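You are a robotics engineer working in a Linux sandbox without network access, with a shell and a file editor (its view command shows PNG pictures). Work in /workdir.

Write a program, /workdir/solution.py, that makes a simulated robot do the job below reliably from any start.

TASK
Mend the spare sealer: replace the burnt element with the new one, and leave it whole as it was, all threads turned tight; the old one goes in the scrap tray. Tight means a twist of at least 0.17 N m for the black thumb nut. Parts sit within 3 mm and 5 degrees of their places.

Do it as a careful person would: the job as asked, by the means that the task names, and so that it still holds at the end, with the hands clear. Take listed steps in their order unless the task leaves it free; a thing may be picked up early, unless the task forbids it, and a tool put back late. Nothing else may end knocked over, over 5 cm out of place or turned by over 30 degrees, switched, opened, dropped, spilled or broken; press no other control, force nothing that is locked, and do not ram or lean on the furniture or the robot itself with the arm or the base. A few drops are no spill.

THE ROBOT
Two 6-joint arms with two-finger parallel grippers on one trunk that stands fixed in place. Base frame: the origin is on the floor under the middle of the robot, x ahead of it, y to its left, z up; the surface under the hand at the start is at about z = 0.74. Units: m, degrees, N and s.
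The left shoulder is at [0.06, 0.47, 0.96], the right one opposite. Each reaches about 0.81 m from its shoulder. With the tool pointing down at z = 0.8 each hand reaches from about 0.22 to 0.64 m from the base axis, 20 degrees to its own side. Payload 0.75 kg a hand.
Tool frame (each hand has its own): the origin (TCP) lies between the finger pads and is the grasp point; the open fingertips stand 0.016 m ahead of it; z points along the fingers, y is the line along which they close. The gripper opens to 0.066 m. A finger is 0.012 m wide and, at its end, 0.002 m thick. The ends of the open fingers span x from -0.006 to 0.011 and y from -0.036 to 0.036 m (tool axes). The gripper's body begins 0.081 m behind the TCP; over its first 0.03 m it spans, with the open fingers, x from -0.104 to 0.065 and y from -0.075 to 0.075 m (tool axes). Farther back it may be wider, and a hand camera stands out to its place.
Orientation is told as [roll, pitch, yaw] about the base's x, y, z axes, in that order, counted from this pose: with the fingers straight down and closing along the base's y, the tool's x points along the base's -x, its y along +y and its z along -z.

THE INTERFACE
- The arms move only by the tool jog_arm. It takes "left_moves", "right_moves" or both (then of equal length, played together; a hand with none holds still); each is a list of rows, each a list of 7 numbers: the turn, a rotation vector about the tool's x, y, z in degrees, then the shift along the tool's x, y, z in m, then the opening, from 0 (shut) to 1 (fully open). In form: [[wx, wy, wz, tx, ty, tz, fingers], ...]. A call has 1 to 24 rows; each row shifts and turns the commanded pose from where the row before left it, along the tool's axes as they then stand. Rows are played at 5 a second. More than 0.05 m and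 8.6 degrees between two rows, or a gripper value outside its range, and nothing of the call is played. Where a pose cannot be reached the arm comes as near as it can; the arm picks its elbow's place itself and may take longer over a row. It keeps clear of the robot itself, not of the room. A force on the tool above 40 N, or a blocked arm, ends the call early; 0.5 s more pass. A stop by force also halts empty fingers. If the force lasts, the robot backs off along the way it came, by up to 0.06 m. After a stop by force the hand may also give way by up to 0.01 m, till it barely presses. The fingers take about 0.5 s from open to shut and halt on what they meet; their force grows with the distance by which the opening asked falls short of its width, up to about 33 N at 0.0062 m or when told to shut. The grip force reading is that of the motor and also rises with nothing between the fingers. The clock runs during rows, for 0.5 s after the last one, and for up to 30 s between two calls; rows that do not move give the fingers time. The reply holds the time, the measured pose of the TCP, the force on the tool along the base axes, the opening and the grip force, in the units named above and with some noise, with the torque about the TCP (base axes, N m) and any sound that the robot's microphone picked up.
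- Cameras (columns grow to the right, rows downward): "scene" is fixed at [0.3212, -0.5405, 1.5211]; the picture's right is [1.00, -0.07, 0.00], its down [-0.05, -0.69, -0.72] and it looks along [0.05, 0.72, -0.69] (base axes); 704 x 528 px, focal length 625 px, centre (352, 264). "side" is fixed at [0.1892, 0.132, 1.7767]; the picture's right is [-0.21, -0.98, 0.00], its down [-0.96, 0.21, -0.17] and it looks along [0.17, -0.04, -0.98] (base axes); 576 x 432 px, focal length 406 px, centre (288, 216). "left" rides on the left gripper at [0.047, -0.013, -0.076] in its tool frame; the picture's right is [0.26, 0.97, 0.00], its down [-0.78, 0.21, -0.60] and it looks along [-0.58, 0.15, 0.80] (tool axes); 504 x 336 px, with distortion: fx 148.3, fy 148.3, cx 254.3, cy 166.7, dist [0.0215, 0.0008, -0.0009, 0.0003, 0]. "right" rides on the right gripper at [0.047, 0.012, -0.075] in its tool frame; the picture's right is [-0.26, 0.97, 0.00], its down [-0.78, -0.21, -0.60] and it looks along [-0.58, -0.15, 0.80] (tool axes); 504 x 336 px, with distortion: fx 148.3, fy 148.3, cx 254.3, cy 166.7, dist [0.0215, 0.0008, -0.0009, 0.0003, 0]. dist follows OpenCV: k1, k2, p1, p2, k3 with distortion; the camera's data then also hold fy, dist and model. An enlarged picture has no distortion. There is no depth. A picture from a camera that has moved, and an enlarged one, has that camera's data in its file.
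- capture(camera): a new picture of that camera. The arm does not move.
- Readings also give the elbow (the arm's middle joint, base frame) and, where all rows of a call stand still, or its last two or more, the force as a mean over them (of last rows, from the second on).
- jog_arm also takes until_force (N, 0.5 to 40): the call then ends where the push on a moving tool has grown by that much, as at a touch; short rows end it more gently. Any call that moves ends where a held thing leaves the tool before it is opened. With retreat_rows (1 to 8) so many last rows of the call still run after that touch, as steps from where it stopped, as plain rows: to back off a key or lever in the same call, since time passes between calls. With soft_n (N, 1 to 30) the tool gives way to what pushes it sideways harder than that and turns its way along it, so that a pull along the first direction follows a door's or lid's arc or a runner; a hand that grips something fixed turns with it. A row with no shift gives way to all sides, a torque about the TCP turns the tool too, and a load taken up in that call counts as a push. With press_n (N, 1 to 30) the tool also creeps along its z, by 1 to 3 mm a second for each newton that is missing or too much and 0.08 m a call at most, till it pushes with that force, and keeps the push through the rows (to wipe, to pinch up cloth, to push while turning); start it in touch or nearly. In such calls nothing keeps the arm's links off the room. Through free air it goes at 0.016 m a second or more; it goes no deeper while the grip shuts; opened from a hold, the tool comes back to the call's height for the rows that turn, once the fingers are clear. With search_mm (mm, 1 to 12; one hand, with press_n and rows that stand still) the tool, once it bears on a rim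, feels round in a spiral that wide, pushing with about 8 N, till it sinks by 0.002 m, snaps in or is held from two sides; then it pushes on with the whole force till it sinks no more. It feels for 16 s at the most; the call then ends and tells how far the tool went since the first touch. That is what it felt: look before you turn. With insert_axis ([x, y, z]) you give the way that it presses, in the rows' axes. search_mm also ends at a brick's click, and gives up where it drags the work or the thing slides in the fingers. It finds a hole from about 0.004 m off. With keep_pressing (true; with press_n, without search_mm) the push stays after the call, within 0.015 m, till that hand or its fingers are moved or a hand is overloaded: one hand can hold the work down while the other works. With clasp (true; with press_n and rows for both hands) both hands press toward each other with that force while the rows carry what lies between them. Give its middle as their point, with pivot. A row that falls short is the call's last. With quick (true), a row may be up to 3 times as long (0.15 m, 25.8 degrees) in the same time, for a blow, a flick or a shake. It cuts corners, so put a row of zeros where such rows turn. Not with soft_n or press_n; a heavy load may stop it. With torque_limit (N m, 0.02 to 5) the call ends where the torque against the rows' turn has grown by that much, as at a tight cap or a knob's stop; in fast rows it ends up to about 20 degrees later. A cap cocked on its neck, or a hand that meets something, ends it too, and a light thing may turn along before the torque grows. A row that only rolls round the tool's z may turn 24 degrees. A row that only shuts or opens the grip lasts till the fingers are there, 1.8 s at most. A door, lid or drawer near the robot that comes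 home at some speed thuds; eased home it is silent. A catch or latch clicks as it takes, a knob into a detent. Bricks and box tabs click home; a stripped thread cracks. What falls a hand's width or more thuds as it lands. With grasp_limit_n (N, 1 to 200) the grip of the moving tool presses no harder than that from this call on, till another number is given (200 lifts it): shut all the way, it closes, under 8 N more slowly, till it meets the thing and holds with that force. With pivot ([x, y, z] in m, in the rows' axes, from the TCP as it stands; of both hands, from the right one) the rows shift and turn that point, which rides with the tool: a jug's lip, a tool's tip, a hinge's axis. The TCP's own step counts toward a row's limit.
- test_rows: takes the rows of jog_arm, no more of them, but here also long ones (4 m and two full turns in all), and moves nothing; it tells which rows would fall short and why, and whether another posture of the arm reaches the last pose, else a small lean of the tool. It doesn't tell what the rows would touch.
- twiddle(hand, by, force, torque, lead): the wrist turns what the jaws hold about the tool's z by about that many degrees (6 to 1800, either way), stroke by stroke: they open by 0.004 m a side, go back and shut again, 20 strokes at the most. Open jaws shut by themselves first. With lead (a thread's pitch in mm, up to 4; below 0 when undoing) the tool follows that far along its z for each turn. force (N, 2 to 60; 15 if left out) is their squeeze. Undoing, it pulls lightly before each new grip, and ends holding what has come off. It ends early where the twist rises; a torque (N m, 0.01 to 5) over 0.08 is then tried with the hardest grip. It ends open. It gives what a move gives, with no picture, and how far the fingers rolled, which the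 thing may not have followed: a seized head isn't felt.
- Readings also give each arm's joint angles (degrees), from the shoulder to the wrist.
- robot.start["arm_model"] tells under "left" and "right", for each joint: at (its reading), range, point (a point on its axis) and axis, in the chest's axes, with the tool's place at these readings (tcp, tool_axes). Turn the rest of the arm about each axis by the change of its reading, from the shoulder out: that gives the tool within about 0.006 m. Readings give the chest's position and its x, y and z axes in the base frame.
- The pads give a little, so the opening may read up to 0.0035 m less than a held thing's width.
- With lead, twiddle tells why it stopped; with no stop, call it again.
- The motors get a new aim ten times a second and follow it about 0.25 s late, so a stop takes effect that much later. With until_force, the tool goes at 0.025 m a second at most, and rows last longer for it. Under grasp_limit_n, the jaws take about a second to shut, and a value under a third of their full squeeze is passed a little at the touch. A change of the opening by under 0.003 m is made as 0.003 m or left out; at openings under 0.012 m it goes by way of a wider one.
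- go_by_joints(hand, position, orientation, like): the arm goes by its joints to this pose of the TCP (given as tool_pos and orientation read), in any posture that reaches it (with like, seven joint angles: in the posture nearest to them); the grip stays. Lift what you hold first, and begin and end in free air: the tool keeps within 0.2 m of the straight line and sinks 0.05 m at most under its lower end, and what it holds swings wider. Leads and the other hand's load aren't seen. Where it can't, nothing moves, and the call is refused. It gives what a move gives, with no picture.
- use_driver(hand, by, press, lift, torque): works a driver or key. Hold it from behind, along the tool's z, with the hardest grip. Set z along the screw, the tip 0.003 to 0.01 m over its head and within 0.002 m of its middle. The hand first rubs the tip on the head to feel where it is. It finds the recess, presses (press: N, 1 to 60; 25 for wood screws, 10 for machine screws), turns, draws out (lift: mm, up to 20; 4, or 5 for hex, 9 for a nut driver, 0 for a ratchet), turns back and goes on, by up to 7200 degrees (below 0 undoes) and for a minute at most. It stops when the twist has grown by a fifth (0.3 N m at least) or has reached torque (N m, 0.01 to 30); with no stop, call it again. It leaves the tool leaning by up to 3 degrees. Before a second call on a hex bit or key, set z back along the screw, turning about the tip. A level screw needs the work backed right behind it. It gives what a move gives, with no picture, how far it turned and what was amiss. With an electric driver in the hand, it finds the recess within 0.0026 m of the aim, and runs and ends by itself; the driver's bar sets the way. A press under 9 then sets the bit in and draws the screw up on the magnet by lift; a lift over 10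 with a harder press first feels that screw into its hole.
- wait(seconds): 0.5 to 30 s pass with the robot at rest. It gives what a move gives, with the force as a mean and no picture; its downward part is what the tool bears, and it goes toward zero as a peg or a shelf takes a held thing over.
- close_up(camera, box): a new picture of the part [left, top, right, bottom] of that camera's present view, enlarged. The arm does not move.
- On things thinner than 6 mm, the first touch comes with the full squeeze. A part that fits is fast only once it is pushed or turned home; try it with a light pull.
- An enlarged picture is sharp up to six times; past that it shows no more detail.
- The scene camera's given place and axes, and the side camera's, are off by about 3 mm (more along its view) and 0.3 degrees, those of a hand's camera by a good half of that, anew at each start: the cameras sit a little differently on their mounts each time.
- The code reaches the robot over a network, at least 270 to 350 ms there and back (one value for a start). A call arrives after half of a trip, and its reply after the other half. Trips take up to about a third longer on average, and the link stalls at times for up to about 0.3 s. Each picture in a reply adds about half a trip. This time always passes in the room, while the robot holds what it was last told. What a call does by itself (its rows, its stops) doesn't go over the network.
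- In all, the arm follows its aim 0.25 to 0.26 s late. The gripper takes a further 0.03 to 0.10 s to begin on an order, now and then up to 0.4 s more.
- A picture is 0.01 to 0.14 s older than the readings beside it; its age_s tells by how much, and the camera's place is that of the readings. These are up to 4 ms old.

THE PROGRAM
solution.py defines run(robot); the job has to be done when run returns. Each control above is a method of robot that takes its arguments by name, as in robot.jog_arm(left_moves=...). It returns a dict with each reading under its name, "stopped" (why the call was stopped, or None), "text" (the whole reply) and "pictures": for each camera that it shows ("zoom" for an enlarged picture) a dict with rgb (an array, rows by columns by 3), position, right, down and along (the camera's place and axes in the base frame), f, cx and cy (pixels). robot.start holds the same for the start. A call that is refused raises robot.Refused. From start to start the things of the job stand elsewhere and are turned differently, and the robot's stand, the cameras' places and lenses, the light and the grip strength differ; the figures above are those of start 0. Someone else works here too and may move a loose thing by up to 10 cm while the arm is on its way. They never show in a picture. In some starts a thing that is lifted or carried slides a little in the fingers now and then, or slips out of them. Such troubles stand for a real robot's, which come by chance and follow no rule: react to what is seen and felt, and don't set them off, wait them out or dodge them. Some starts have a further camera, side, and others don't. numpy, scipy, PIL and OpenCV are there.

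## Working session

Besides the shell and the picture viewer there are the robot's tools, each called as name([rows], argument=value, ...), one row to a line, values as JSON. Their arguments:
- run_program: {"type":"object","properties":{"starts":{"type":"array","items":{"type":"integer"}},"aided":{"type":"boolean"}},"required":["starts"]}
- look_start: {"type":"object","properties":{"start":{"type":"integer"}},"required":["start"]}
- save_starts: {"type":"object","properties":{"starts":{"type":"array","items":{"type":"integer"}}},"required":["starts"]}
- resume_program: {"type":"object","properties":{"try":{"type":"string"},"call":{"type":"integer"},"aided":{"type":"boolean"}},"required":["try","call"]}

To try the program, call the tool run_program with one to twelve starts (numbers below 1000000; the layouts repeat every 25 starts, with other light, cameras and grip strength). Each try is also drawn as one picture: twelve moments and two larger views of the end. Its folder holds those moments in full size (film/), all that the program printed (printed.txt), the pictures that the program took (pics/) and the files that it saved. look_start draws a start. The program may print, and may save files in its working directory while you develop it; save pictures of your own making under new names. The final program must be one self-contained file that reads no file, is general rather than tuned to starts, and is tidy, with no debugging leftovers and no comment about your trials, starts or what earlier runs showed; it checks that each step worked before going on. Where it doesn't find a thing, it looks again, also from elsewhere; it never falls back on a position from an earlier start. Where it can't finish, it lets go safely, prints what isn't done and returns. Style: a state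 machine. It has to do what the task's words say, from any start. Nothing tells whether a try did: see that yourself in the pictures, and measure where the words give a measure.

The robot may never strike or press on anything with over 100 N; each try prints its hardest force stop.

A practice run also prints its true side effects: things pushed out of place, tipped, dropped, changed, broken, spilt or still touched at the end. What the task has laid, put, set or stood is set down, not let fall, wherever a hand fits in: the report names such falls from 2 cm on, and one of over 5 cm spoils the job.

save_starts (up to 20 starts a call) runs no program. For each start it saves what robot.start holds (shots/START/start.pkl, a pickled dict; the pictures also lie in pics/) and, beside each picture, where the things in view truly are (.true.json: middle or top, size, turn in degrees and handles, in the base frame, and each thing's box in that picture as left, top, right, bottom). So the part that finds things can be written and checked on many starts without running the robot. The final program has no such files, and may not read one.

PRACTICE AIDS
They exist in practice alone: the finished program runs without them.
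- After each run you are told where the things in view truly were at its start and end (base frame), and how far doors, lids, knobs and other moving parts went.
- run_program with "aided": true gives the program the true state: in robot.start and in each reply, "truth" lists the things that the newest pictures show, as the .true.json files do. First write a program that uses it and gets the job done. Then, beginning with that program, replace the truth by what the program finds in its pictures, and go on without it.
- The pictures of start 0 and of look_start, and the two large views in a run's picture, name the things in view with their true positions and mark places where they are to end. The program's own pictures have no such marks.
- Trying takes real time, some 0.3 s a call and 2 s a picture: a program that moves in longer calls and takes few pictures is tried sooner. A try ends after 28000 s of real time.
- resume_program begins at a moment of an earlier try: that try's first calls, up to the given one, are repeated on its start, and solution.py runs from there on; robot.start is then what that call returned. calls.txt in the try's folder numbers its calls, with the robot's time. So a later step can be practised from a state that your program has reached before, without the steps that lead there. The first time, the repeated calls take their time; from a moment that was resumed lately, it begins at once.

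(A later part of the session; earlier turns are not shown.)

```bash
cd /workdir && cat src/e_scene.py src/f_room.py
```

```text
# ---------------------------------------------------------------- what is where

class Bearings:
    """A Kalman filter on both arms' errors (joint offsets, and a drifting rest at the tool) and the sealer's place."""

    DRIFT = np.diag(spread(1.2, 1.2, 1.2, 0.3, 0.3, 0.3))
    LOOSE = np.array([15 * MM, 15 * MM, 4 * DEG]) ** 2

    def __init__(self, arms, sealer):
        self.arms, self.sealer, self.seen_at = arms, sealer, {}
        self.x = np.zeros(27)
        self.P = np.diag(np.r_[np.tile(np.r_[np.full(6, (2.5 * DEG) ** 2), self.DRIFT], 2), self.LOOSE])

    def doubt(self, mm, degrees):
        """The sealer may have shifted by about this much."""
        self.P[24:, 24:] += np.diag([mm * MM, mm * MM, degrees * DEG]) ** 2

    def begin(self, T):
        self.x[24:] = T[0, 3], T[1, 3], heading(T)
        self.sealer.local = flat(*self.x[24:])

    def expect(self, arm, q, x):
        """The sealer's pose in the camera, and how it changes with the state."""
        k = 12 * self.arms.index(arm)
        def pose(x):
            return inv(arm.pose_at(q, x[k:k + 12]) @ arm.mount) @ flat(*x[24:])
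        T, H = pose(x), np.zeros((6, 27))
        for i in [*range(k, k + 12), 24, 25, 26]:
            H[:, i] = untwist(inv(T) @ pose(x + 1e-4 * np.eye(27)[i])) / 1e-4
        return T, H

    def sight(self, arm, views, model, guess=None):
        """Fit the sealer in these views of a hand's camera and learn from it; False if it is not there."""
        self.doubt(0.3, 0.1)
        q, k = views[0].joints, 12 * self.arms.index(arm)
        keep = np.ones(27)
        keep[k + 6:k + 12] = 0.95 * np.exp(-np.linalg.norm(q - self.seen_at.get(arm.hand, q)) / (40 * DEG))
        x, P = self.x * keep, self.P * np.outer(keep, keep)
        P[k + 6:k + 12, k + 6:k + 12] += np.diag(self.DRIFT * (1 - keep[k + 6] ** 2))
        T, H = self.expect(arm, q, x)
        prior = 4 * H @ P @ H.T + spread(2, 2, 1, 0.3, 0.3, 0.5)
        if guess is None:
            fit = Fit(views, T, model, prior)
        else:
            fit = Fit(views, inv(views[0].pose) @ guess, model, prior, reach=13)
        if fit.share < 0.55 or fit.hits < 30:
            return False
        best = x
        for _ in range(3):
            T, H = self.expect(arm, q, best)
            gain = P @ H.T @ np.linalg.inv(H @ P @ H.T + 2 * fit.cov + spread(0.1, 0.1, 0.1, 0.05, 0.03, 0.03))
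            best = x + gain @ (untwist(inv(T) @ fit.T) + H @ (best - x))
        self.x, self.P, self.seen_at[arm.hand] = best, P - gain @ H @ P, q
        self.sealer.local = flat(*best[24:])
        for i, each in enumerate(self.arms):
            each.error = best[12 * i:12 * i + 12]
        for view in views:
            view.pose = arm.pose_at(q) @ arm.mount
        return True


class Thing:
    """How a thing looks and where it is believed to be: local is its pose on its holder (a hand, another thing or none)."""

    def __init__(self, name, box, edges, pattern, marks=(), seat=None):
        self.name, self.box, self.edges, self.pattern, self.seat = name, np.array(box, float), edges, pattern, seat
        self.marks = np.reshape(marks, (-1, 3)) * MM
        self.wire, self.corners, self.is_nut = wire(box), wire(box, 999), box is NUT
        self.holder, self.local, self.seen = None, seat, False

    @property
    def pose(self):
        return self.local if self.holder is None else self.holder.pose @ self.local

    def put(self, T, holder=None):
        self.holder, self.local = holder, T if holder is None else inv(holder.pose) @ T

    def covers(self, P, margin=0.0):
        """Whether all these points lie over its footprint, widened by margin mm."""
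        P = apply(inv(self.pose), P)[..., :2] / MM
        return bool(((P > self.box[0, :2] - margin) & (P < self.box[1, :2] + margin)).all())


def around(T, x, y):
    """A pose and its eight neighbours at x and y mm."""
    return [T @ shift(i * x * MM, j * y * MM) for i in (0, 1, -1) for j in (0, 1, -1)]


def masked(views, things):
    """Copies of the views that leave these things out."""
    views = [copy.copy(view) for view in views]
    for view in views:
        view.clear = view.clear.copy()
        for thing in things:
            P = apply(inv(view.pose) @ thing.pose, thing.wire)
            if (P[:, 2] > 0.02).any():
                view.hide(P[P[:, 2] > 0.02])
    return views


class Scene:
    """The things of the job, kept up to date from the cameras."""

    STANDING = spread(6, 6, 0.5, 0.2, 0.2, 3)
    LYING = spread(5, 5, 3, 1, 1.5, 3)
    ASTRAY = spread(10, 10, 10, 2, 5, 3)
    HELD = spread(3, 2, 3, 1.5, 3, 1.5)

    def __init__(self, link, arms):
        def strip(name, box, edges, colour, plates, seat):
            holes = [(end * STUD_X, 0, box[1][2]) for end in (-1, 1)]
            return Thing(name, box, edges, strip_pattern(box, colour, plates), holes, shift(z=seat * MM))

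        self.link = link
        self.sealer = Thing("sealer", BODY, self.sealer_edges, self.sealer_pattern)
        self.rest = Thing("strip rest", REST, rest_edges, rest_pattern)
        self.tray = Thing("scrap tray", TRAY, tray_edges, tray_pattern)
        self.cover = strip("cover", COVER, cover_edges, ORANGE, -1, COVER_SEAT)
        self.burnt = strip("burnt element", ELEMENT, element_edges, WOOD, 1, ELEMENT_SEAT)
        self.new = strip("new element", ELEMENT, element_edges, WHITE, -1, ELEMENT_SEAT)
        self.nuts = [Thing(name, NUT, nut_edges, nut_pattern, (0, 0, 14), shift(x * MM, 0, NUT_SEAT * MM))
                     for name, x in (("front nut", STUD_X), ("rear nut", -STUD_X))]
        self.parts = [self.cover, self.burnt, self.new, *self.nuts]
        for part in (self.cover, self.burnt, *self.nuts):
            part.holder = self.sealer
        self.bearings = Bearings(arms, self.sealer)

    def mounted(self, part):
        return part.holder is self.sealer

    def loose(self, but=None):
        """The parts that lie about."""
        return [part for part in self.parts if part is not but and part.holder in (None, self.rest, self.tray)]

    def misfit(self, part):
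        """How far (mm) the part's holes are from their studs at the most: sideways, and above its seat."""
        holes = apply(inv(self.sealer.pose) @ part.pose, part.marks)
        d = (holes[np.argsort(holes[:, 0])] - apply(part.seat, part.marks)) / MM
        return np.hypot(d[:, 0], d[:, 1]).max(), d[:, 2].max()

    def floor(self, point):
        """The height of what lies under this point."""
        return TABLE + MM * max([0] + [z for thing, z in ((self.sealer, 48), (self.rest, 5), (self.tray, 4)) if thing.covers(point, 10)])

    def level(self, part, holder):
        """The height (mm) at which a part comes to lie when it is put on this holder."""
        if holder is self.sealer:
            return part.seat[2, 3] / MM + THREAD * part.is_nut
        return 4 if holder is self.tray else 5 if part.is_nut else 16

    def lodge(self, part):
        """Tell from a part's pose what holds it."""
        aside, high = self.misfit(part)
        holders = ((self.sealer, aside < 3 and high < 2 + part.is_nut * (THREAD + 2)),
                   (self.rest, self.rest.covers(part.pose[:3, 3]) and part.pose[2, 3] < TABLE + 21 * MM),
                   (self.tray, self.tray.covers(apply(part.pose, part.corners)) and part.pose[2, 3] < TABLE + 14 * MM))
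        part.put(part.pose, next((holder for holder, holds in holders if holds), None))

    def sealer_pattern(self, eye):
        S = [body_pattern(eye)] + [spots(nut.seat[0, 3] / MM + np.array([-7, 7]), (-4, 4), 81, BLACK) for nut in self.nuts if self.mounted(nut)]
        return np.vstack(S + [spots(range(-75, 76, 25), (-5, 5), 66.5, ORANGE)] * self.mounted(self.cover))

    def sealer_edges(self, eye, without=None):
        """The body with whatever shows on top of it at present."""
        top = [strip for strip in (self.cover, self.burnt, self.new) if self.mounted(strip)][:1]
        E = np.vstack([body_edges(eye)] + [placed(strip.edges, strip.local)(eye) for strip in top if strip is not without])
        for nut in self.nuts:
            x = nut.seat[0, 3]
            if not self.mounted(nut):
                E = np.vstack([E, placed(stud_edges, shift(x))(eye)])
                continue
            T = shift(x, 0, nut.local[2, 3])
            E = np.vstack([unhidden(E, eye, [nut.box + T[:3, 3] / MM])] + [placed(nut_edges, T)(eye)] * (nut is not without))
        return unhidden(E, eye, [CHEEKS, PRESS_ARM])

    def fit(self, thing, views, guesses, prior, least=0.55):
        """The thing's pose near one of the guesses if these views show at least that share of its edges there, else None."""
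        if thing.is_nut:
            prior = prior * np.diag([1, 1, 1, 1, 1, 1e-4])
        best, sharp = None, False
        for guess in guesses:
            fit = Fit(views, inv(views[0].pose) @ guess, thing.edges, prior)
            if best is None or fit.hits * fit.share > best.hits * best.share:
                best = fit
            sharp = (np.diag(best.cov)[:2] < 0.3 * np.diag(prior)[:2]).all() and best.hits > 12
            if sharp and best.share > 0.87:
                break
        thing.seen = sharp and best.share > least
        return views[0].pose @ best.T if thing.seen else None

    def fit_load(self, arm, views):
        """The load may have slid or swivelled between the fingers."""
        slides = [shift(x * MM, 0, z * MM) @ spin(angle * DEG * EY, np.array([4, 0, 6]) * MM)
                  for x, angle in ((0, 0), (0, 4), (0, -4), (6, 0), (-6, 0), (0, 10), (0, -10)) for z in (0, 5)]
        T = self.fit(arm.load, views, [arm.pose @ slide @ arm.load.local for slide in slides], self.HELD)
        if T is not None:
            arm.load.put(T, arm)

    def fit_part(self, part, views, least):
        T = self.fit(part, views, around(part.pose, 5 if part.is_nut else 9, 5), self.LYING, least)
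        if T is not None:
            part.put(flat(*T[:2, 3], heading(part.pose), T[2, 3]) if part.is_nut else unrolled(T), part.holder)

    def fit_stand(self, stand, views, guesses=None):
        """Follow the rest or the tray by whatever shows of its outline; from guesses, enough must show to fix it."""
        views = masked(views, self.loose() + [self.sealer])
        if guesses:
            T = self.fit(stand, views, guesses, self.STANDING, 0.68)
        else:
            fit = Fit(views, inv(views[0].pose) @ stand.pose, stand.edges, self.STANDING / 4, reach=5)
            stand.seen = fit.share > 0.5
            T = views[0].pose @ fit.T if fit.share > 0.75 and fit.hits > 20 else None
        if T is not None:
            stand.put(flat(*T[:2, 3], heading(T)))

    def watch(self, arm, thing, least=0.55):
        """Look from where the hand is, and learn the places of its load, the standing things and the thing; False if that is not there."""
        views = arm.look([P for each in (thing, arm.load) if each for P in apply(each.pose, each.marks)])
        if arm.load:
            self.fit_load(arm, views)
            views = masked(views, [arm.load])
        self.sealer.seen = self.bearings.sight(arm, views, lambda eye: self.sealer_edges(eye, thing))
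        for stand in (self.rest, self.tray):
            self.fit_stand(stand, views[:1])
        if self.mounted(thing) and not self.sealer.seen:
            return False
        if thing in self.parts:
            self.fit_part(thing, views, least)
        return thing.seen

    def fixed_views(self):
        return [self.link.picture(camera, (0, 0) + size) for camera, size in self.link.fixed.items()]

    def candidates(self, thing, views, near, span, turns):
        """Poses within span (m) and turns (degrees) of near that have the thing's colours, the best first."""
        if thing.is_nut:
            views, turns = masked(views, [nut for nut in self.nuts if nut is not thing]), 0
        yaws = heading(near) + np.arange(-turns, turns + 1, 2) * DEG
        heights, step = ((2, 16, 32, 50), 3) if thing in self.parts else ((0,), 4)
        found = [each for view in views for z in heights
                 for each in locate(view, thing.pattern, near[:2, 3], span, yaws, TABLE + z * MM, step * MM)]
        return [T for score, T in sorted(found, key=lambda each: -each[0]) if score > 0.25]

    def search(self, arm, thing, near):
        """Seek a thing in the hand camera's whole view; True if it was found."""
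        views = masked(arm.look(), [arm.load] if arm.load else [])
        if thing is not self.sealer:
            self.bearings.sight(arm, views, self.sealer.edges)
        guesses = self.candidates(thing, views, near, 0.13, 30)
        if thing is self.sealer:
            return any(self.bearings.sight(arm, views, thing.edges, T) for T in guesses)
        if thing not in self.parts:
            self.fit_stand(thing, views, around(guesses[0] if guesses else near, 6, 6))
            return thing.seen
        seat, before = self.sealer.pose @ shift(z=thing.is_nut * THREAD * MM) @ thing.seat, thing.pose
        guesses = ([seat] if gap(seat, before) < 60 * MM else []) + guesses[:8]
        best = self.fit(thing, views, guesses, self.ASTRAY)
        for T in ([] if best is None else [best]) + guesses[:3]:
            thing.put(T)
            if self.watch(arm, thing, 0.68):
                self.lodge(thing)
                return True
        thing.put(before)
        return False


# ---------------------------------------------------------------- keeping clear

NUT_GRIP = np.array([3.5, 0, 11]) * MM
TRAVEL_HEIGHT = TABLE + 89 * MM
ROOMY, CRAMPED = 12, 4


def pick(options, least=CRAMPED):
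    """Of tuples that begin with a margin: the first roomy one, or else the best; None if even that is below least."""
    best = None
    for option in filter(None, options):
        if option[0] >= ROOMY:
            return option
        if option[0] > (best[0] if best else least):
            best = option
    return best


def box_distance(P, boxes):
    boxes = np.array(boxes)[:, :, None] * MM
    outside = np.maximum(np.maximum(boxes[:, 0] - P, P - boxes[:, 1]), 0)
    return np.sqrt((outside ** 2).sum(-1).min())


def line_distance(P, a, b):
    along = np.clip((P - a) @ (b - a) / np.sum((b - a) ** 2), 0, 1)
    return np.linalg.norm(P - a - along[:, None] * (b - a), axis=1).min()


def nut_grasp(underside, yaw, lean):
    """The tool pose that holds an upright nut with the fingertips' lowest corner 4.5 mm above its underside."""
    return pointing_down(underside + EZ * (4.5 + 4.5 * np.cos(lean) + 5 * abs(np.sin(lean))) * MM, yaw, lean, NUT_GRIP)


def holds(part, free):
    """Tool poses in the part's frame by which it can be held, the best first; free is the room (mm) under it.

    A strip is taken off its middle, so that the hand's camera sees one hole from above and the other between the fingers.
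    """
    if part.is_nut:
        return [nut_grasp(np.zeros(3), 0, lean * DEG) for lean in (0, -10, 10, -20, 20, -29, 29, 38)]
    tips = max(part.box[1, 2] - 12, 1.5 - max(free, 0))
    return [pointing_down(np.array([x, 0, tips + 5 * abs(np.sin(lean))]) * MM, 0, lean, (0.004, 0, 0.0155))
            for xs in ((38, 26), (12, 60)) for lean in np.array([0, 10, 20, -10, 30, 38]) * DEG for x in xs]


def gape(part):
    """The opening (mm) with which the fingers pass the part."""
    return 2 * part.box[1, 1] + 13


class Room:
    """Keeps the hands, their loads and the forearms off the sealer, the leaflet behind it and the loose things."""

    HAND = (((-16, -76, -98), (16, 76, -69)), ((16, -25, -98), (65, 25, -70)),
            ((-104, -24, -135), (-20, 24, -88)), ((-30, -30, -230), (30, 30, -96)))
    CORNERS = np.vstack([wire(box, 999) for box in HAND])
    FINGERS = ((-4, 10, 6, 8, 16), (-7, 12, 10, 0, 8), (-11, 13, 17, -12, 0), (-16, 17, 22, -26, -12), (-28, 25, 26, -69, -26))
    RAISED = frame(turn(-115 * DEG * EY), (-159 * MM, 0, 100 * MM))
    TALL = np.vstack([wire(CHEEKS), apply(RAISED, wire(((0, -16, -8), (295, 16, 35)))),
                      apply(RAISED, wire(((85, -8, -33), (240, 8, -8)))),
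                      [(x * MM, (175 + 0.7 * z) * MM, z * MM) for x in range(-250, 300, 25) for z in range(0, 270, 25)]])
    BARE = np.vstack([wire(BODY), wire(((-110, -5, 48), (110, 5, 60)))] + [wire(((x - 2, -2, 60), (x + 2, 2, 78))) for x in (-STUD_X, STUD_X)])
    RAILS = np.vstack([wire(rail, 6) for rail in RAILS])
    STAND = np.array([(x, y, z) for x, z in ((0.13, 0.82), (0.178, 0.82), (0.178, 0.79)) for y in np.arange(-0.6, 0.6, 0.015)])

    def __init__(self, scene):
        self.scene, self.sealer = scene, scene.sealer

    def fingers(self, opening):
        return [((x0, -opening / 2 - y, z0), (x1, opening / 2 + y, z1)) for x0, x1, y, z0, z1 in self.FINGERS]

    def clearance(self, arm, q, opening):
        T, axes, points = arm.chain.links(q + arm.error[:6])
        T = T @ twist(arm.error[6:])
        here = inv(T) @ self.sealer.pose
        tall, stand = apply(here, self.TALL), apply(inv(T), self.STAND)
        low = [self.BARE] + [apply(part.seat, part.wire) for part in self.scene.parts if self.scene.mounted(part)]
        found = [box_distance(np.vstack([tall, stand, apply(here, np.vstack(low))]), self.HAND),
                 box_distance(np.vstack([tall, stand]), self.fingers(opening)) + 6 * MM,
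                 apply(T, self.CORNERS)[:, 2].min() - TABLE - 22 * MM]
        if arm.load:
            found.append(box_distance(apply(inv(arm.load.local), np.vstack([tall, stand])), [arm.load.box]))
        _, shoulder, elbow, middle, wrist, _ = points
        motor, tall = -arm.side * 11 * MM * axes[4], apply(self.sealer.pose, self.TALL)
        links = ((shoulder, elbow, 45), (elbow, elbow + 0.15 * (middle - elbow), 48), (elbow, middle, 28), (middle + motor, wrist + motor, 38))
        return min(found + [line_distance(tall, a, b) - radius * MM for a, b, radius in links])

    def margin(self, arm, opening, *poses):
        """The room (mm) that the arm has at these poses; a degree that a joint has to spare counts as about 2 mm."""
        found = []
        for T in poses:
            q, spare = arm.posture(T)
            if q is None:
                return 2 * spare
            found += [2 + 2 * spare, self.clearance(arm, q, opening) / MM]
        return min(found)

    def lowest(self, arm, T):
        """The height of the lowest point of the fingertips and their load, with the tool at T."""
        P = [apply(T, (0.004, 0, 0.016))]
        if arm.load:
            P += list(apply(T @ arm.load.local, arm.load.corners))
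        return np.min(P, 0)[2]

    def above(self, arm, T):
        """T, raised to where the hand and its load pass over everything but the press arm."""
        return shift(z=max(0.0, TRAVEL_HEIGHT - self.lowest(arm, T))) @ T

    def route(self, arm, goal, opening):
        """Joint angles on a clear way to the goal."""
        start, end = arm.pose_at(arm.aim), arm.posture(goal)[0]
        if end is None:
            raise Trouble(f"the {arm.hand} hand cannot reach there")
        floor = min(self.lowest(arm, start), self.lowest(arm, goal), TRAVEL_HEIGHT) - 4 * MM
        margin = min(ROOMY * MM, *[self.clearance(arm, q, opening) - 2 * MM for q in (arm.aim, end)])
        away = self.sealer.pose[:3, :3]
        for detour in ((0, 0, 0), (0, 0, 30), (30, -30, 10), (0, -60, 10), (60, 0, 10), (60, -60, 20), (0, -120, 20), (50, -150, 50)):
            stops = [arm.posture(shift(*away @ detour * MM) @ T)[0] for T in (start, goal)] if any(detour) else []
            for vias in [[q] for q in stops] + [stops]:
                if all(q is not None for q in vias):
                    path = arm.sweep([arm.aim, *vias, end])
                    if all(self.lowest(arm, arm.pose_at(q)) > floor and self.clearance(arm, q, opening) > margin for q in path):
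                        return path
        raise Trouble(f"there is no clear way for the {arm.hand} hand")

    def travel(self, arm, goal, opening=None):
        opening = arm.opening if opening is None or arm.load else opening
        arm.follow(self.route(arm, goal, max(opening, arm.width)), opening)

    def vantages(self, arm, target, distance):
        """Poses from which the hand's camera sees the target from the robot's side, the most upright first."""
        home = np.arctan2(*(arm.chain.shoulder - target)[1::-1]) % (2 * np.pi)
        for lean in np.array([10, 20, 30, 0, 40, 50, -15, 60]) * DEG:
            for share in (0.3, 0.0, 0.6, 1.0, -0.5, -1.0):
                eye = arm.mount[:3, 3] + distance * unit((-0.18, 0, 1))
                T = self.above(arm, pointing_down(target, np.pi + share * (home - np.pi), lean, eye))
                if self.margin(arm, OPENING, T, shift(0.015, 0, 0) @ T) > ROOMY:
                    yield T
                    break

    def standoff(self, arm, T, opening):
        """A clear pose some way above T."""
        for step in (0, 0, 45), (20, 0, 40), (10, -30, 35), (40, 0, 25), (0, 0, 20), (20, -20, 15):
            above = shift(*self.sealer.pose[:3, :3] @ step * MM) @ T
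            if self.margin(arm, opening, above) > ROOMY:
                return above
        return T

    def strokes(self, arm, nut):
        """Ways to turn a nut: merit, lean, and the tool's yaws from the clockwise end on."""
        point = nut.pose[:3, 3]
        yaws = np.arctan2(*(arm.chain.shoulder - point)[1::-1]) + np.arange(-175, 176, 6.25) * DEG
        for lean in np.array([0, 10, -10, 20, -20, 29, -29, 36, -36, 42]) * DEG:
            best, run = [], []
            for yaw in yaws:
                T = nut_grasp(point, yaw, lean)
                run = run + [yaw] if self.margin(arm, gape(nut), T, self.above(arm, T)) > ROOMY else []
                best = max(best, run, key=len)
            trim = max(0, (len(best) - 29) // 2)
            best = np.array(best[trim:len(best) - trim])
            if len(best) > 4:
                yield np.ptp(best) - abs(lean), lean, best

    def turned(self, arm, part, T):
        """The poses that look just like T, those that suit the arm best first."""
        if part.is_nut:
            home = np.arctan2(*(arm.chain.shoulder - T[:3, 3])[1::-1])
            return [flat(*T[:2, 3], home + d * DEG, T[2, 3]) for d in sorted(range(-165, 181, 15), key=abs)]
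        return sorted([T, T @ spin(np.pi * EZ)], key=lambda each: -arm.side * each[1, 0])

    def neighbours(self, part):
        """Points on the sealer's body and on the parts that lie about, but this one."""
        return np.vstack([apply(each.pose, each.wire) for each in self.scene.loose(part) + [self.sealer]])

    def access(self, arm, part, T, hold):
        """The margin with which the hand comes down on the part at T, or with it."""
        tool, rest, tray = T @ hold, self.scene.rest, self.scene.tray
        P = np.vstack([self.neighbours(part), apply(tray.pose, tray.wire), apply(rest.pose, self.RAILS)])
        fingers = box_distance(apply(inv(tool), P), self.fingers(gape(part) - 4)) / MM
        return min(3 * fingers + 1, self.margin(arm, gape(part), tool, shift(z=max(0.0, TRAVEL_HEIGHT - T[2, 3])) @ tool))

    def spot(self, arm, part, hold, goal, now):
        """The margin and the pose, in the goal's frame, of a free spot for the part that suits this hold; or None."""
        if goal is self.scene.tray:
            return self.tray_spot(arm, part, hold, now)
        if goal is self.sealer:
            spots = [part.seat]
        else:
            xs, ys = ((20, -20, 35, -35, 0), (-4, 8, 25)) if part.is_nut else ((0, 15, -15), (38, 32, 44, 26, -42))
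            others, apart = self.neighbours(part), (14 if part.is_nut else 7) * MM
            spots = [shift(x * MM, y * MM, self.scene.level(part, goal) * MM) for y in ys for x in xs]
            spots = [T for T in spots if box_distance(apply(inv(goal.pose @ T), others), [part.box]) > apart]
        return pick((self.access(arm, part, T, hold), inv(goal.pose) @ T) for spot in spots
                    for T in self.turned(arm, part, goal.pose @ spot) if part.is_nut or T[:3, 0] @ now[:3, 0] > -0.3)

    def tray_spot(self, arm, part, hold, now):
        """The tray lies at the edge of the reach, so search for the tilt and the least height that get the strip into it."""
        tray = self.scene.tray
        facing = np.eye(4) if tray.pose[:3, 0] @ now[:3, 0] > 0 else spin(np.pi * EZ)
        hull = np.vstack([part.corners] + [apply(hold, finger_corners(gape(part) - 4, side)[:4]) for side in (-1, 1)])

        def rate(p):
            T = twist(np.r_[p[:2] * MM, 0, p[3:] * DEG]) @ facing
            P = apply(T, hull) / MM
            T = shift(z=(7 + abs(p[2]) - P[:, 2].min()) * MM) @ T
            inside = (np.array([132, 34.5]) - np.abs(P[:, :2])).min()
            fall = T[2, 3] / MM - 4
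            margin = min(self.access(arm, part, tray.pose @ T, hold), 1.5 * inside, 2 * (42 - fall), 20)
            return margin - 0.15 * fall - np.clip(fall - 15, 0, 7), T

        chance, p = np.random.default_rng(0), np.array([0.0, 2, 3, 8, 0, 0])
        best = rate(p)
        for width in np.geomspace(8, 1, 600 if arm.load else 150):
            q = p + width * chance.normal(size=6) * (1, 1, 1, 1, 0.4, 0.4)
            other = rate(q)
            if other[0] > best[0]:
                p, best = q, other
            if best[0] < -6 * width and not arm.load:
                break
        return pick([best], -5 if arm.load else CRAMPED)

    def ways(self, arms, part, goal):
        """Ways to take the part so that it can be brought to the goal: margin, arm, hold, and the part's pose turned to suit."""
        arms = sorted(arms, key=lambda arm: np.linalg.norm(arm.chain.shoulder - (part.pose + goal.pose)[:3, 3] / 2))
        for hold in holds(part, (part.pose[2, 3] - self.scene.floor(part.pose[:3, 3])) / MM):
            for arm in arms:
                start = pick((self.access(arm, part, T, hold), T) for T in self.turned(arm, part, part.pose))
                end = start and self.spot(arm, part, hold, goal, start[1])
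                if end:
                    yield min(start[0], end[0]), arm, hold, start[1]
```

```bash
cd /workdir && cat src/b_vision.py src/c_shapes.py
```

```text
# ---------------------------------------------------------------- pictures

LUM, WARM, SAT, GOLD = np.eye(4)
VIVID, COOL, ANY = LUM + 0.5 * SAT, 0.13 * LUM - 0.4 * WARM, np.zeros(4)
WHITE, ORANGE, RED, WOOD, BLUE, BLACK = range(6)
HUES = np.array([(0.1, 0.08), (0.85, 0.5), (1.05, 0.06), (0.66, 0.4), (-0.52, -0.2)])


def sample(image, uv):
    uv = uv.astype(np.float32)
    return cv2.remap(image, uv[..., 0], uv[..., 1], cv2.INTER_LINEAR, borderMode=cv2.BORDER_REPLICATE)


class View:
    """One undistorted picture, with the maps that edges and colours are read from."""

    def __init__(self, pic):
        self.rgb = np.asarray(pic["rgb"])
        self.f, self.c = pic["f"], np.array([pic["cx"], pic["cy"]]) - 0.5
        axes = np.array([pic["right"], pic["down"], pic["along"]]).T
        self.pose = frame(Rotation.from_matrix(axes).as_matrix(), pic["position"])
        self.size = np.array(self.rgb.shape[1::-1])
        self.smooth = cv2.GaussianBlur(self.rgb.astype(np.float32), (0, 0), 0.7)
        r, g, b = cv2.split(np.log(self.smooth + 12))
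        self.maps = cv2.merge([(r + g + b) / 3, r - b, np.hypot(r - b, 1.15 * (g - (r + b) / 2)), g - b])
        self.clear = np.ones(self.rgb.shape[:2], np.uint8)

    def pixels(self, P):
        return P[..., :2] / np.maximum(P[..., 2:], MM) * self.f + self.c

    def hide(self, P, margin=2):
        """Leave out what the convex hull of these points (camera frame) covers."""
        hull = cv2.convexHull(np.clip(self.pixels(P), -2e4, 2e4).round().astype(np.int32))
        cv2.fillConvexPoly(self.clear, hull, 0)
        cv2.polylines(self.clear, [hull], True, 0, 2 * margin)

    def sees(self, uv, margin=2):
        inside = ((uv > margin) & (uv < self.size - 1 - margin)).all(-1)
        i = np.clip(uv, 0, self.size - 1).astype(int)
        return inside & (self.clear[i[..., 1], i[..., 0]] > 0)

    def colours(self, P):
        """For world points (rows by columns): how much each colour shows there, from -1 to 1; 0 if unseen."""
        P = apply(inv(self.pose), P)
        uv = self.pixels(P)
        m = sample(self.maps, uv)
        light = np.clip((m[..., 0] - np.percentile(self.maps[::4, ::4, 0], 85) + 1.0) / 0.3, 0, 1)
        off = np.hypot(m[..., 1, None] - HUES[:, 0], 1.5 * (m[..., 3, None] - HUES[:, 1]))
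        score = np.clip((0.45 - off) / 0.2, 0, 1)
        black = score[..., WHITE] * (1 - light)
        score[..., WHITE] *= light
        return np.dstack([(2 * score - 1) * (1 - black)[..., None], 2 * black - 1]) * (self.sees(uv) & (P[..., 2] > 0.02))[..., None]


def spots(xs, ys, z, colour, weight=1.0):
    """Rows of: point, the colour that it has (weight above 0) or has not, weight."""
    return np.array([(x * MM, y * MM, z * MM, colour, weight) for x in xs for y in ys])


def surround(box, colour, eye, margin, weight):
    """Spots round a box (mm) that lack its colour as seen from eye; weight is that of all together."""
    lo, hi = np.array(box, float)
    out = np.array([margin, margin, 0])
    xs, ys = [np.linspace(lo[k] - margin, hi[k] + margin, int((hi[k] - lo[k]) / 20) + 3) for k in (0, 1)]
    S = np.vstack([spots(*pair, z, colour) for z in (lo[2], hi[2]) for pair in ((xs[1:-1], ys[[0, -1]]), (xs[[0, -1]], ys[1:-1]))])
    S = unhidden(S, eye, [(lo - out / 2, hi + out / 2)], np.inf)
    S[:, 4] = -weight / len(S)
    return S


def locate(view, pattern, centre, span, yaws, base, step, count=3):
    """The level poses at height base near centre at which a colour pattern suits the view best, as (score up to 1, pose)."""
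    pad, n = int(0.21 / step), int(span / step)
    x, y = np.meshgrid(*[c + step * np.arange(-n - pad, n + pad + 1) for c in centre], indexing="ij")
    layers, scores = {}, []
    for yaw in yaws:
        T = flat(*centre, yaw, base)
        S = pattern(apply(inv(T), view.pose[:3, 3]))
        total = np.zeros((2 * n + 1, 2 * n + 1), np.float32)
        for (i, j), (z, colour, w) in zip((S[:, :3] @ T[:2, :3].T / step).round().astype(int) + pad, S[:, 2:]):
            if z not in layers:
                layers[z] = view.colours(np.dstack([x, y, 0 * x + base + z])).transpose(2, 0, 1).copy()
            total += w * layers[z][int(colour), i:i + 2 * n + 1, j:j + 2 * n + 1]
        scores.append(cv2.GaussianBlur(total, (0, 0), 0.7) / np.abs(S[:, 4]).sum())
    scores, found, apart = np.array(scores), [], int(12 * MM / step)
    for _ in range(count):
        k, i, j = np.unravel_index(scores.argmax(), scores.shape)
        found.append((float(scores[k, i, j]), flat(x[i + pad, 0], y[0, j + pad], yaws[k], base)))
        scores[:, max(0, i - apart):i + apart + 1, max(0, j - apart):j + apart + 1] = -1
    return found


def edge(P, tangent, out, rise, weight=1.0):
    """Rows of: point, tangent, outward direction, the map that rises outward, weight."""
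    parts = ((tangent, 3), (out, 3), (rise, 4), (weight, 1))
    return np.hstack([P] + [np.broadcast_to(v, (len(P), k)) for v, k in parts])


def line(a, b, out, rise, n, weight=1.0):
    a, b = np.array(a, float) * MM, np.array(b, float) * MM
    return edge(a + ((np.arange(n) + 0.5) / n)[:, None] * (b - a), unit(b - a), out, rise, weight)


def arc(centre, r, rise, n, mid=0.0, half=np.pi, weight=1.0):
    a = mid + half * ((np.arange(n) + 0.5) * 2 / n - 1)
    out = np.c_[np.cos(a), np.sin(a), 0 * a]
    return edge((np.array(centre) + r * out) * MM, np.cross(EZ, out), out, rise, weight)


def outline(box, r, eye, rise, pitch):
    """The silhouette of a box with edges rounded by r (mm), as seen from eye."""
    ends, rows = np.array(box, float) + [[r], [-r]], []
    for k, axis in enumerate(np.eye(3)):
        i, j = (k + 1) % 3, (k + 2) % 3
        for si, sj, s in np.ndindex(2, 2, 2):
            a = ends[0].copy()
            a[i], a[j] = ends[si, i], ends[sj, j]
            d = (eye / MM - a) * (1 - axis)
            sine = min(1.0, r / np.linalg.norm(d))
            n = (2 * s - 1) * np.cross(axis, unit(d)) * np.sqrt(1 - sine ** 2) + unit(d) * sine
            if n[i] * (si - 0.5) >= 0 and n[j] * (sj - 0.5) >= 0:
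                length = ends[1, k] - ends[0, k]
                rows.append(line(a + r * n, a + r * n + axis * length, n, rise, max(2, round(length / pitch))))
    return np.vstack(rows)


def unhidden(rows, eye, boxes, depth=1.0):
    """The rows whose sight lines from eye, followed to depth times their length, meet none of the boxes (mm)."""
    d = rows[:, :3] - eye + 1e-9
    for lo, hi in np.array(boxes) * MM:
        t0, t1 = (lo - eye) / d, (hi - eye) / d
        near, far = np.minimum(t0, t1).max(1), np.maximum(t0, t1).min(1)
        keep = ~((near < far) & (near < depth) & (far > 0))
        rows, d = rows[keep], d[keep]
    return rows


def match(view, T, E, reach, floor=0.09):
    """Seek each model edge within reach pixels along its normal: edges in view, places, normals, found."""
    P = apply(T, E[:, :3])
    uv = view.pixels(P)
    seen = (P[:, 2] > 0.02) & view.sees(uv)
    E, P, uv = E[seen], P[seen], uv[seen]
    if not len(E):
        return E, uv, uv, np.zeros(0, bool)
    t = unit(view.pixels(P + 1e-4 * E[:, 3:6] @ T[:3, :3].T) - uv)
    n = np.c_[t[:, 1], -t[:, 0]]
    n *= np.sign((n * (view.pixels(P + 1e-4 * E[:, 6:9] @ T[:3, :3].T) - uv)).sum(1) + 1e-12)[:, None]
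    s, i = np.arange(-reach - 2, reach + 3), np.arange(len(E))

    def profile(image, centre, s):
        at = centre[:, None] + s[None, :, None] * n[:, None]
        level = sum(sample(image, at + k * t[:, None]) for k in (-2, 0, 2)) / 3
        return (level[:, 2:] - level[:, :-2]) * view.sees(at[:, 1:-1], 0)[..., None]

    change, rise = profile(view.maps, uv, s), E[:, None, 9:13]
    slope = np.where(rise.any(-1), (change * rise).sum(-1), 0.7 * np.linalg.norm(change, axis=-1))
    mid, s = slope[:, 1:-1], s[2:-2]
    peaks = np.where((mid >= slope[:, :-2]) & (mid >= slope[:, 2:]), mid, 0)
    k = (peaks * (1 - 0.5 * (s / reach) ** 2)).argmax(1)
    uv, found = uv + s[k, None] * n, peaks[i, k] > floor
    change = profile(view.smooth, uv, np.arange(-3, 4))
    slope = (change * change[:, 2:3]).sum(-1)
    k = slope[:, 1:-1].argmax(1)
    a, b, c = slope[i, k], slope[i, k + 1], slope[i, k + 2]
    off = k - 1 + np.clip(0.5 * (c - a) / np.maximum(2 * b - a - c, 1e-6), -0.5, 0.5)
    return E, uv + off[:, None] * n, n, found


class Fit:
    """The pose of an edge model in views of one camera place, from a guess T with covariance prior."""

    def __init__(self, views, T, model, prior, reach=8):
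        self.T, self.cov, self.step = T, prior, np.zeros(6)
        weight = np.linalg.inv(prior)
        for wide in [r for r in (20, 13, 8, 5, 3) if r <= reach] + [2, 2]:
            E = model(inv(self.T)[:3, 3])
            found = [(v, max(2, round(wide * np.sqrt(v.f / 200)))) for v in views]
            found = [(v, r) + match(v, self.T, E, r) for v, r in found]
            for _ in range(4):
                A, g, self.hits, self.seen = weight.copy(), weight @ self.step, 0.0, 0.0
                for v, r, e, uv, n, ok in found:
                    self.seen += e[:, 13].sum()
                    e, uv, n = e[ok], uv[ok], n[ok]
                    P = apply(self.T, e[:, :3])
                    miss = ((v.pixels(P) - uv) * n).sum(1)
                    d = v.f / P[:, 2:] * np.c_[n, -(n * P[:, :2]).sum(1) / P[:, 2]] @ self.T[:3, :3]
                    J = np.c_[d, np.cross(e[:, :3], d)]
                    w = e[:, 13] / (1 + (miss / (0.4 * r)) ** 2) ** 2 / (0.4 * r) ** 2
                    A, g = A + J.T @ (J * w[:, None]), g + J.T @ (w * miss)
                    self.hits += e[np.abs(miss) < 1.0, 13].sum()
                self.cov = np.linalg.inv(A)
                self.T = self.T @ twist(-self.cov @ g)
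                self.step = untwist(inv(T) @ self.T)
        self.share = self.hits / max(self.seen, 1.0)


def spread(x, y, z, roll, pitch, yaw):
    """A pose covariance from standard deviations in mm and degrees."""
    return np.diag(np.array([x * MM, y * MM, z * MM, roll * DEG, pitch * DEG, yaw * DEG]) ** 2)


# ---------------------------------------------------------------- shapes, in mm
# The sealer's frame lies on the table midway between the studs, x toward its free end, y away from the robot.
# Every other thing has its frame in the middle of its underside, x along its length.

STUD_X, STUD_TOP, THREAD = 100, 78, 4.8
BODY = ((-175.1, -36, 4.6), (124.9, 36, 48))
CHEEKS = ((-176, -26, 48), (-142, 26, 113))
PRESS_ARM = ((-300, -18, 100), (-140, 18, 360))
LABELS = ((-35.2, 64.6, 12.8, 38.8), (-146, -115.8, 13.8, 35.7))
NUT = ((-12, -12, 0), (12, 12, 14))
COVER = ((-109, -10, 0), (109, 10, 9))
ELEMENT = ((-109, -7, 0), (109, 7, 5))
REST = ((-70, -60, 0), (70, 60, 16))
RAILS = (((-70, -60, 0), (-60, 60, 16)), ((60, -60, 0), (70, 60, 16)))
TRAY = ((-135, -37.5, 0), (135, 37.5, 26))
NUT_SEAT, COVER_SEAT, ELEMENT_SEAT = 66.5, 57.5, 60
OPENING = 66


def body_pattern(eye):
    top = np.vstack([spots(range(-130, 121, 25), (-29, 29), 47, WHITE), spots((119,), (-24, 24), 47, WHITE, 3)])
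    end = unhidden(np.vstack([spots((137,), (-24, -8, 8, 24), z, WHITE, -1.5) for z in (0, 47)]), eye, [BODY], np.inf)
    return np.vstack([unhidden(top, eye, [((-112, -10, 48), (112, 10, 67))]), end, surround(BODY, WHITE, eye, 12, 24)])


def rest_pattern(eye):
    return np.vstack([spots((-45, -15, 15, 45), (-20, 0, 20, 52), 5, WOOD), spots((-65, 65), (-55, -20, 0, 20, 55), 16, WOOD),
                      surround(REST, WOOD, eye, 9, 26)])


def tray_pattern(eye):
    return np.vstack([spots(np.linspace(-127, 127, 9), (-30, 0, 30), 26, RED), surround(TRAY, RED, eye, 9, 27)])


def strip_pattern(box, colour, plates):
    """plates: whether the metal ends show the strip's colour (1) or not (-1)."""
    def pattern(eye):
        top = box[1][2]
        return np.vstack([spots(range(-60, 61, 20), (-4, 4), top, colour), spots((-85, 85), (-4, 4), top, colour, 2),
                          spots((-96, 96), (-4, 4), top, colour, 2 * plates), surround(box, colour, eye, 7, 24)])
    return pattern


def nut_pattern(eye):
    return np.vstack([spots((-6, 6), (-6, 6), 14, BLACK), spots((-8, 8), (0,), 14, BLACK), spots((0,), (-8, 8), 14, BLACK),
                      surround(NUT, BLACK, eye, 6, 8)])


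def body_edges(eye):
    E = [outline(BODY, 5.2, eye, SAT, 5)]
    y = BODY[0][1]
    if eye[1] < (y - 10) * MM:
        for x0, x1, z0, z1 in LABELS:
            E += [line((x0, y, z0), (x1, y, z0), -EZ, LUM, 8), line((x0, y, z1), (x1, y, z1), EZ, LUM, 8),
                  line((x0, y, z0), (x0, y, z1), -EX, LUM, 5), line((x1, y, z0), (x1, y, z1), EX, LUM, 5)]
    return unhidden(np.vstack(E), eye, [((-110, -10, 48), (110, 10, 67))])


def stud_edges(eye):
    """The stud's frame lies on the table under it."""
    side = np.cross(EZ, unit(eye * (1, 1, 0)))
    E = [line(s * 2.52 * side + 68 * EZ, s * 2.52 * side + 75.5 * EZ, s * side, ANY, 6) for s in (-1, 1)]
    return np.vstack(E + [arc((0, 0, STUD_TOP), 1.6, ANY, 4, np.arctan2(-eye[1], -eye[0]), 0.9)])


def nut_edges(eye):
    away = np.arctan2(-eye[1], -eye[0])
    half = np.pi - np.arccos(min(1.0, 11.4 * MM / np.hypot(*eye[:2])))
    return np.vstack([arc((0, 0, 14), 3.9, -GOLD, 16), arc((0, 0, 13.7), 11.6, ANY, 16, away, half, 0.5)])


def strip_edges(z, half, lines, joint):
    """The top face of a strip: lines along its middle part, and the metal plates at its ends."""
    E = [line((-85, s * y, z), (85, s * y, z), s * EY, rise, 34, weight) for y, rise, weight in lines for s in (-1, 1)]
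    for e in (-1, 1):
        E += [line((e * x, -half, z), (e * x, half, z), e * EX, rise, 8) for x, rise in ((90.9, joint), (109.1, ANY))]
        E += [line((e * 91, s * half, z), (e * 109, s * half, z), s * EY, ANY, 6) for s in (-1, 1)]
    return np.vstack(E)


def cover_edges(eye):
    return strip_edges(9, 9.85, [(9.62, -WARM, 1)], -WARM)


def element_edges(eye):
    return strip_edges(5, 7, [(6.9, ANY, 1), (2, WARM + LUM, 0.4)], GOLD)


def rest_edges(eye):
    boxes = (((-70, -60, 0), (70, 60, 5)),) + RAILS
    E = np.vstack([outline(box, 0.3, eye, COOL, 6) for box in boxes])
    return unhidden(E, eye, np.array(boxes) + [[0.7], [-0.7]], np.inf)


def tray_edges(eye):
    return outline(TRAY, 4, eye, COOL, 8)


def placed(model, T):
    """An edge model, put at the pose T of another frame."""
    def edges(eye):
        E = model(apply(inv(T), eye)).copy()
        E[:, :9] = (E[:, :9].reshape(-1, 3) @ T[:3, :3].T).reshape(-1, 9)
        E[:, :3] += T[:3, 3]
        return E
    return edges


def finger_edges(width):
    """The outline of the fingers' ends, in the tool frame."""
    E = []
    for s in (-1, 1):
        y = s * (width / 2 - 0.1)
        a, b, c = np.array([(8.9, y + s * 1.7, 15.5), (8.9, y, 15.5), (-1.1, y, 15.4)])
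        front, rear = np.array([(0.161, s * 0.543, -1), (-0.369, s * 0.104, -1)])
        E += [line(a + front, a + 16 * front, EX, VIVID, 12), line(b - EX, c + EX, EZ, VIVID, 10),
              line(c + rear, c + 16 * rear, -EX, VIVID, 12)]
    return np.vstack(E)


def finger_corners(width, side):
    """Corners of one finger's hull, in the tool frame."""
    P = np.array([(8.9, 0, 15.5), (8.9, 1.8, 15.5), (-1.1, 0, 15.5), (-1.1, 1.8, 15.5), (13, 17, -12), (20, 26, -38),
                  (25, 26, -48), (23, 6, -52), (-23, 6.5, -44), (-26, 9, -52), (-26, 24, -52), (24, 26, -68),
                  (20, 9, -68), (-20, 10, -68), (-20, 24, -68)], float)
    return (P + (0, width / 2, 0)) * (MM, side * MM, MM)
```

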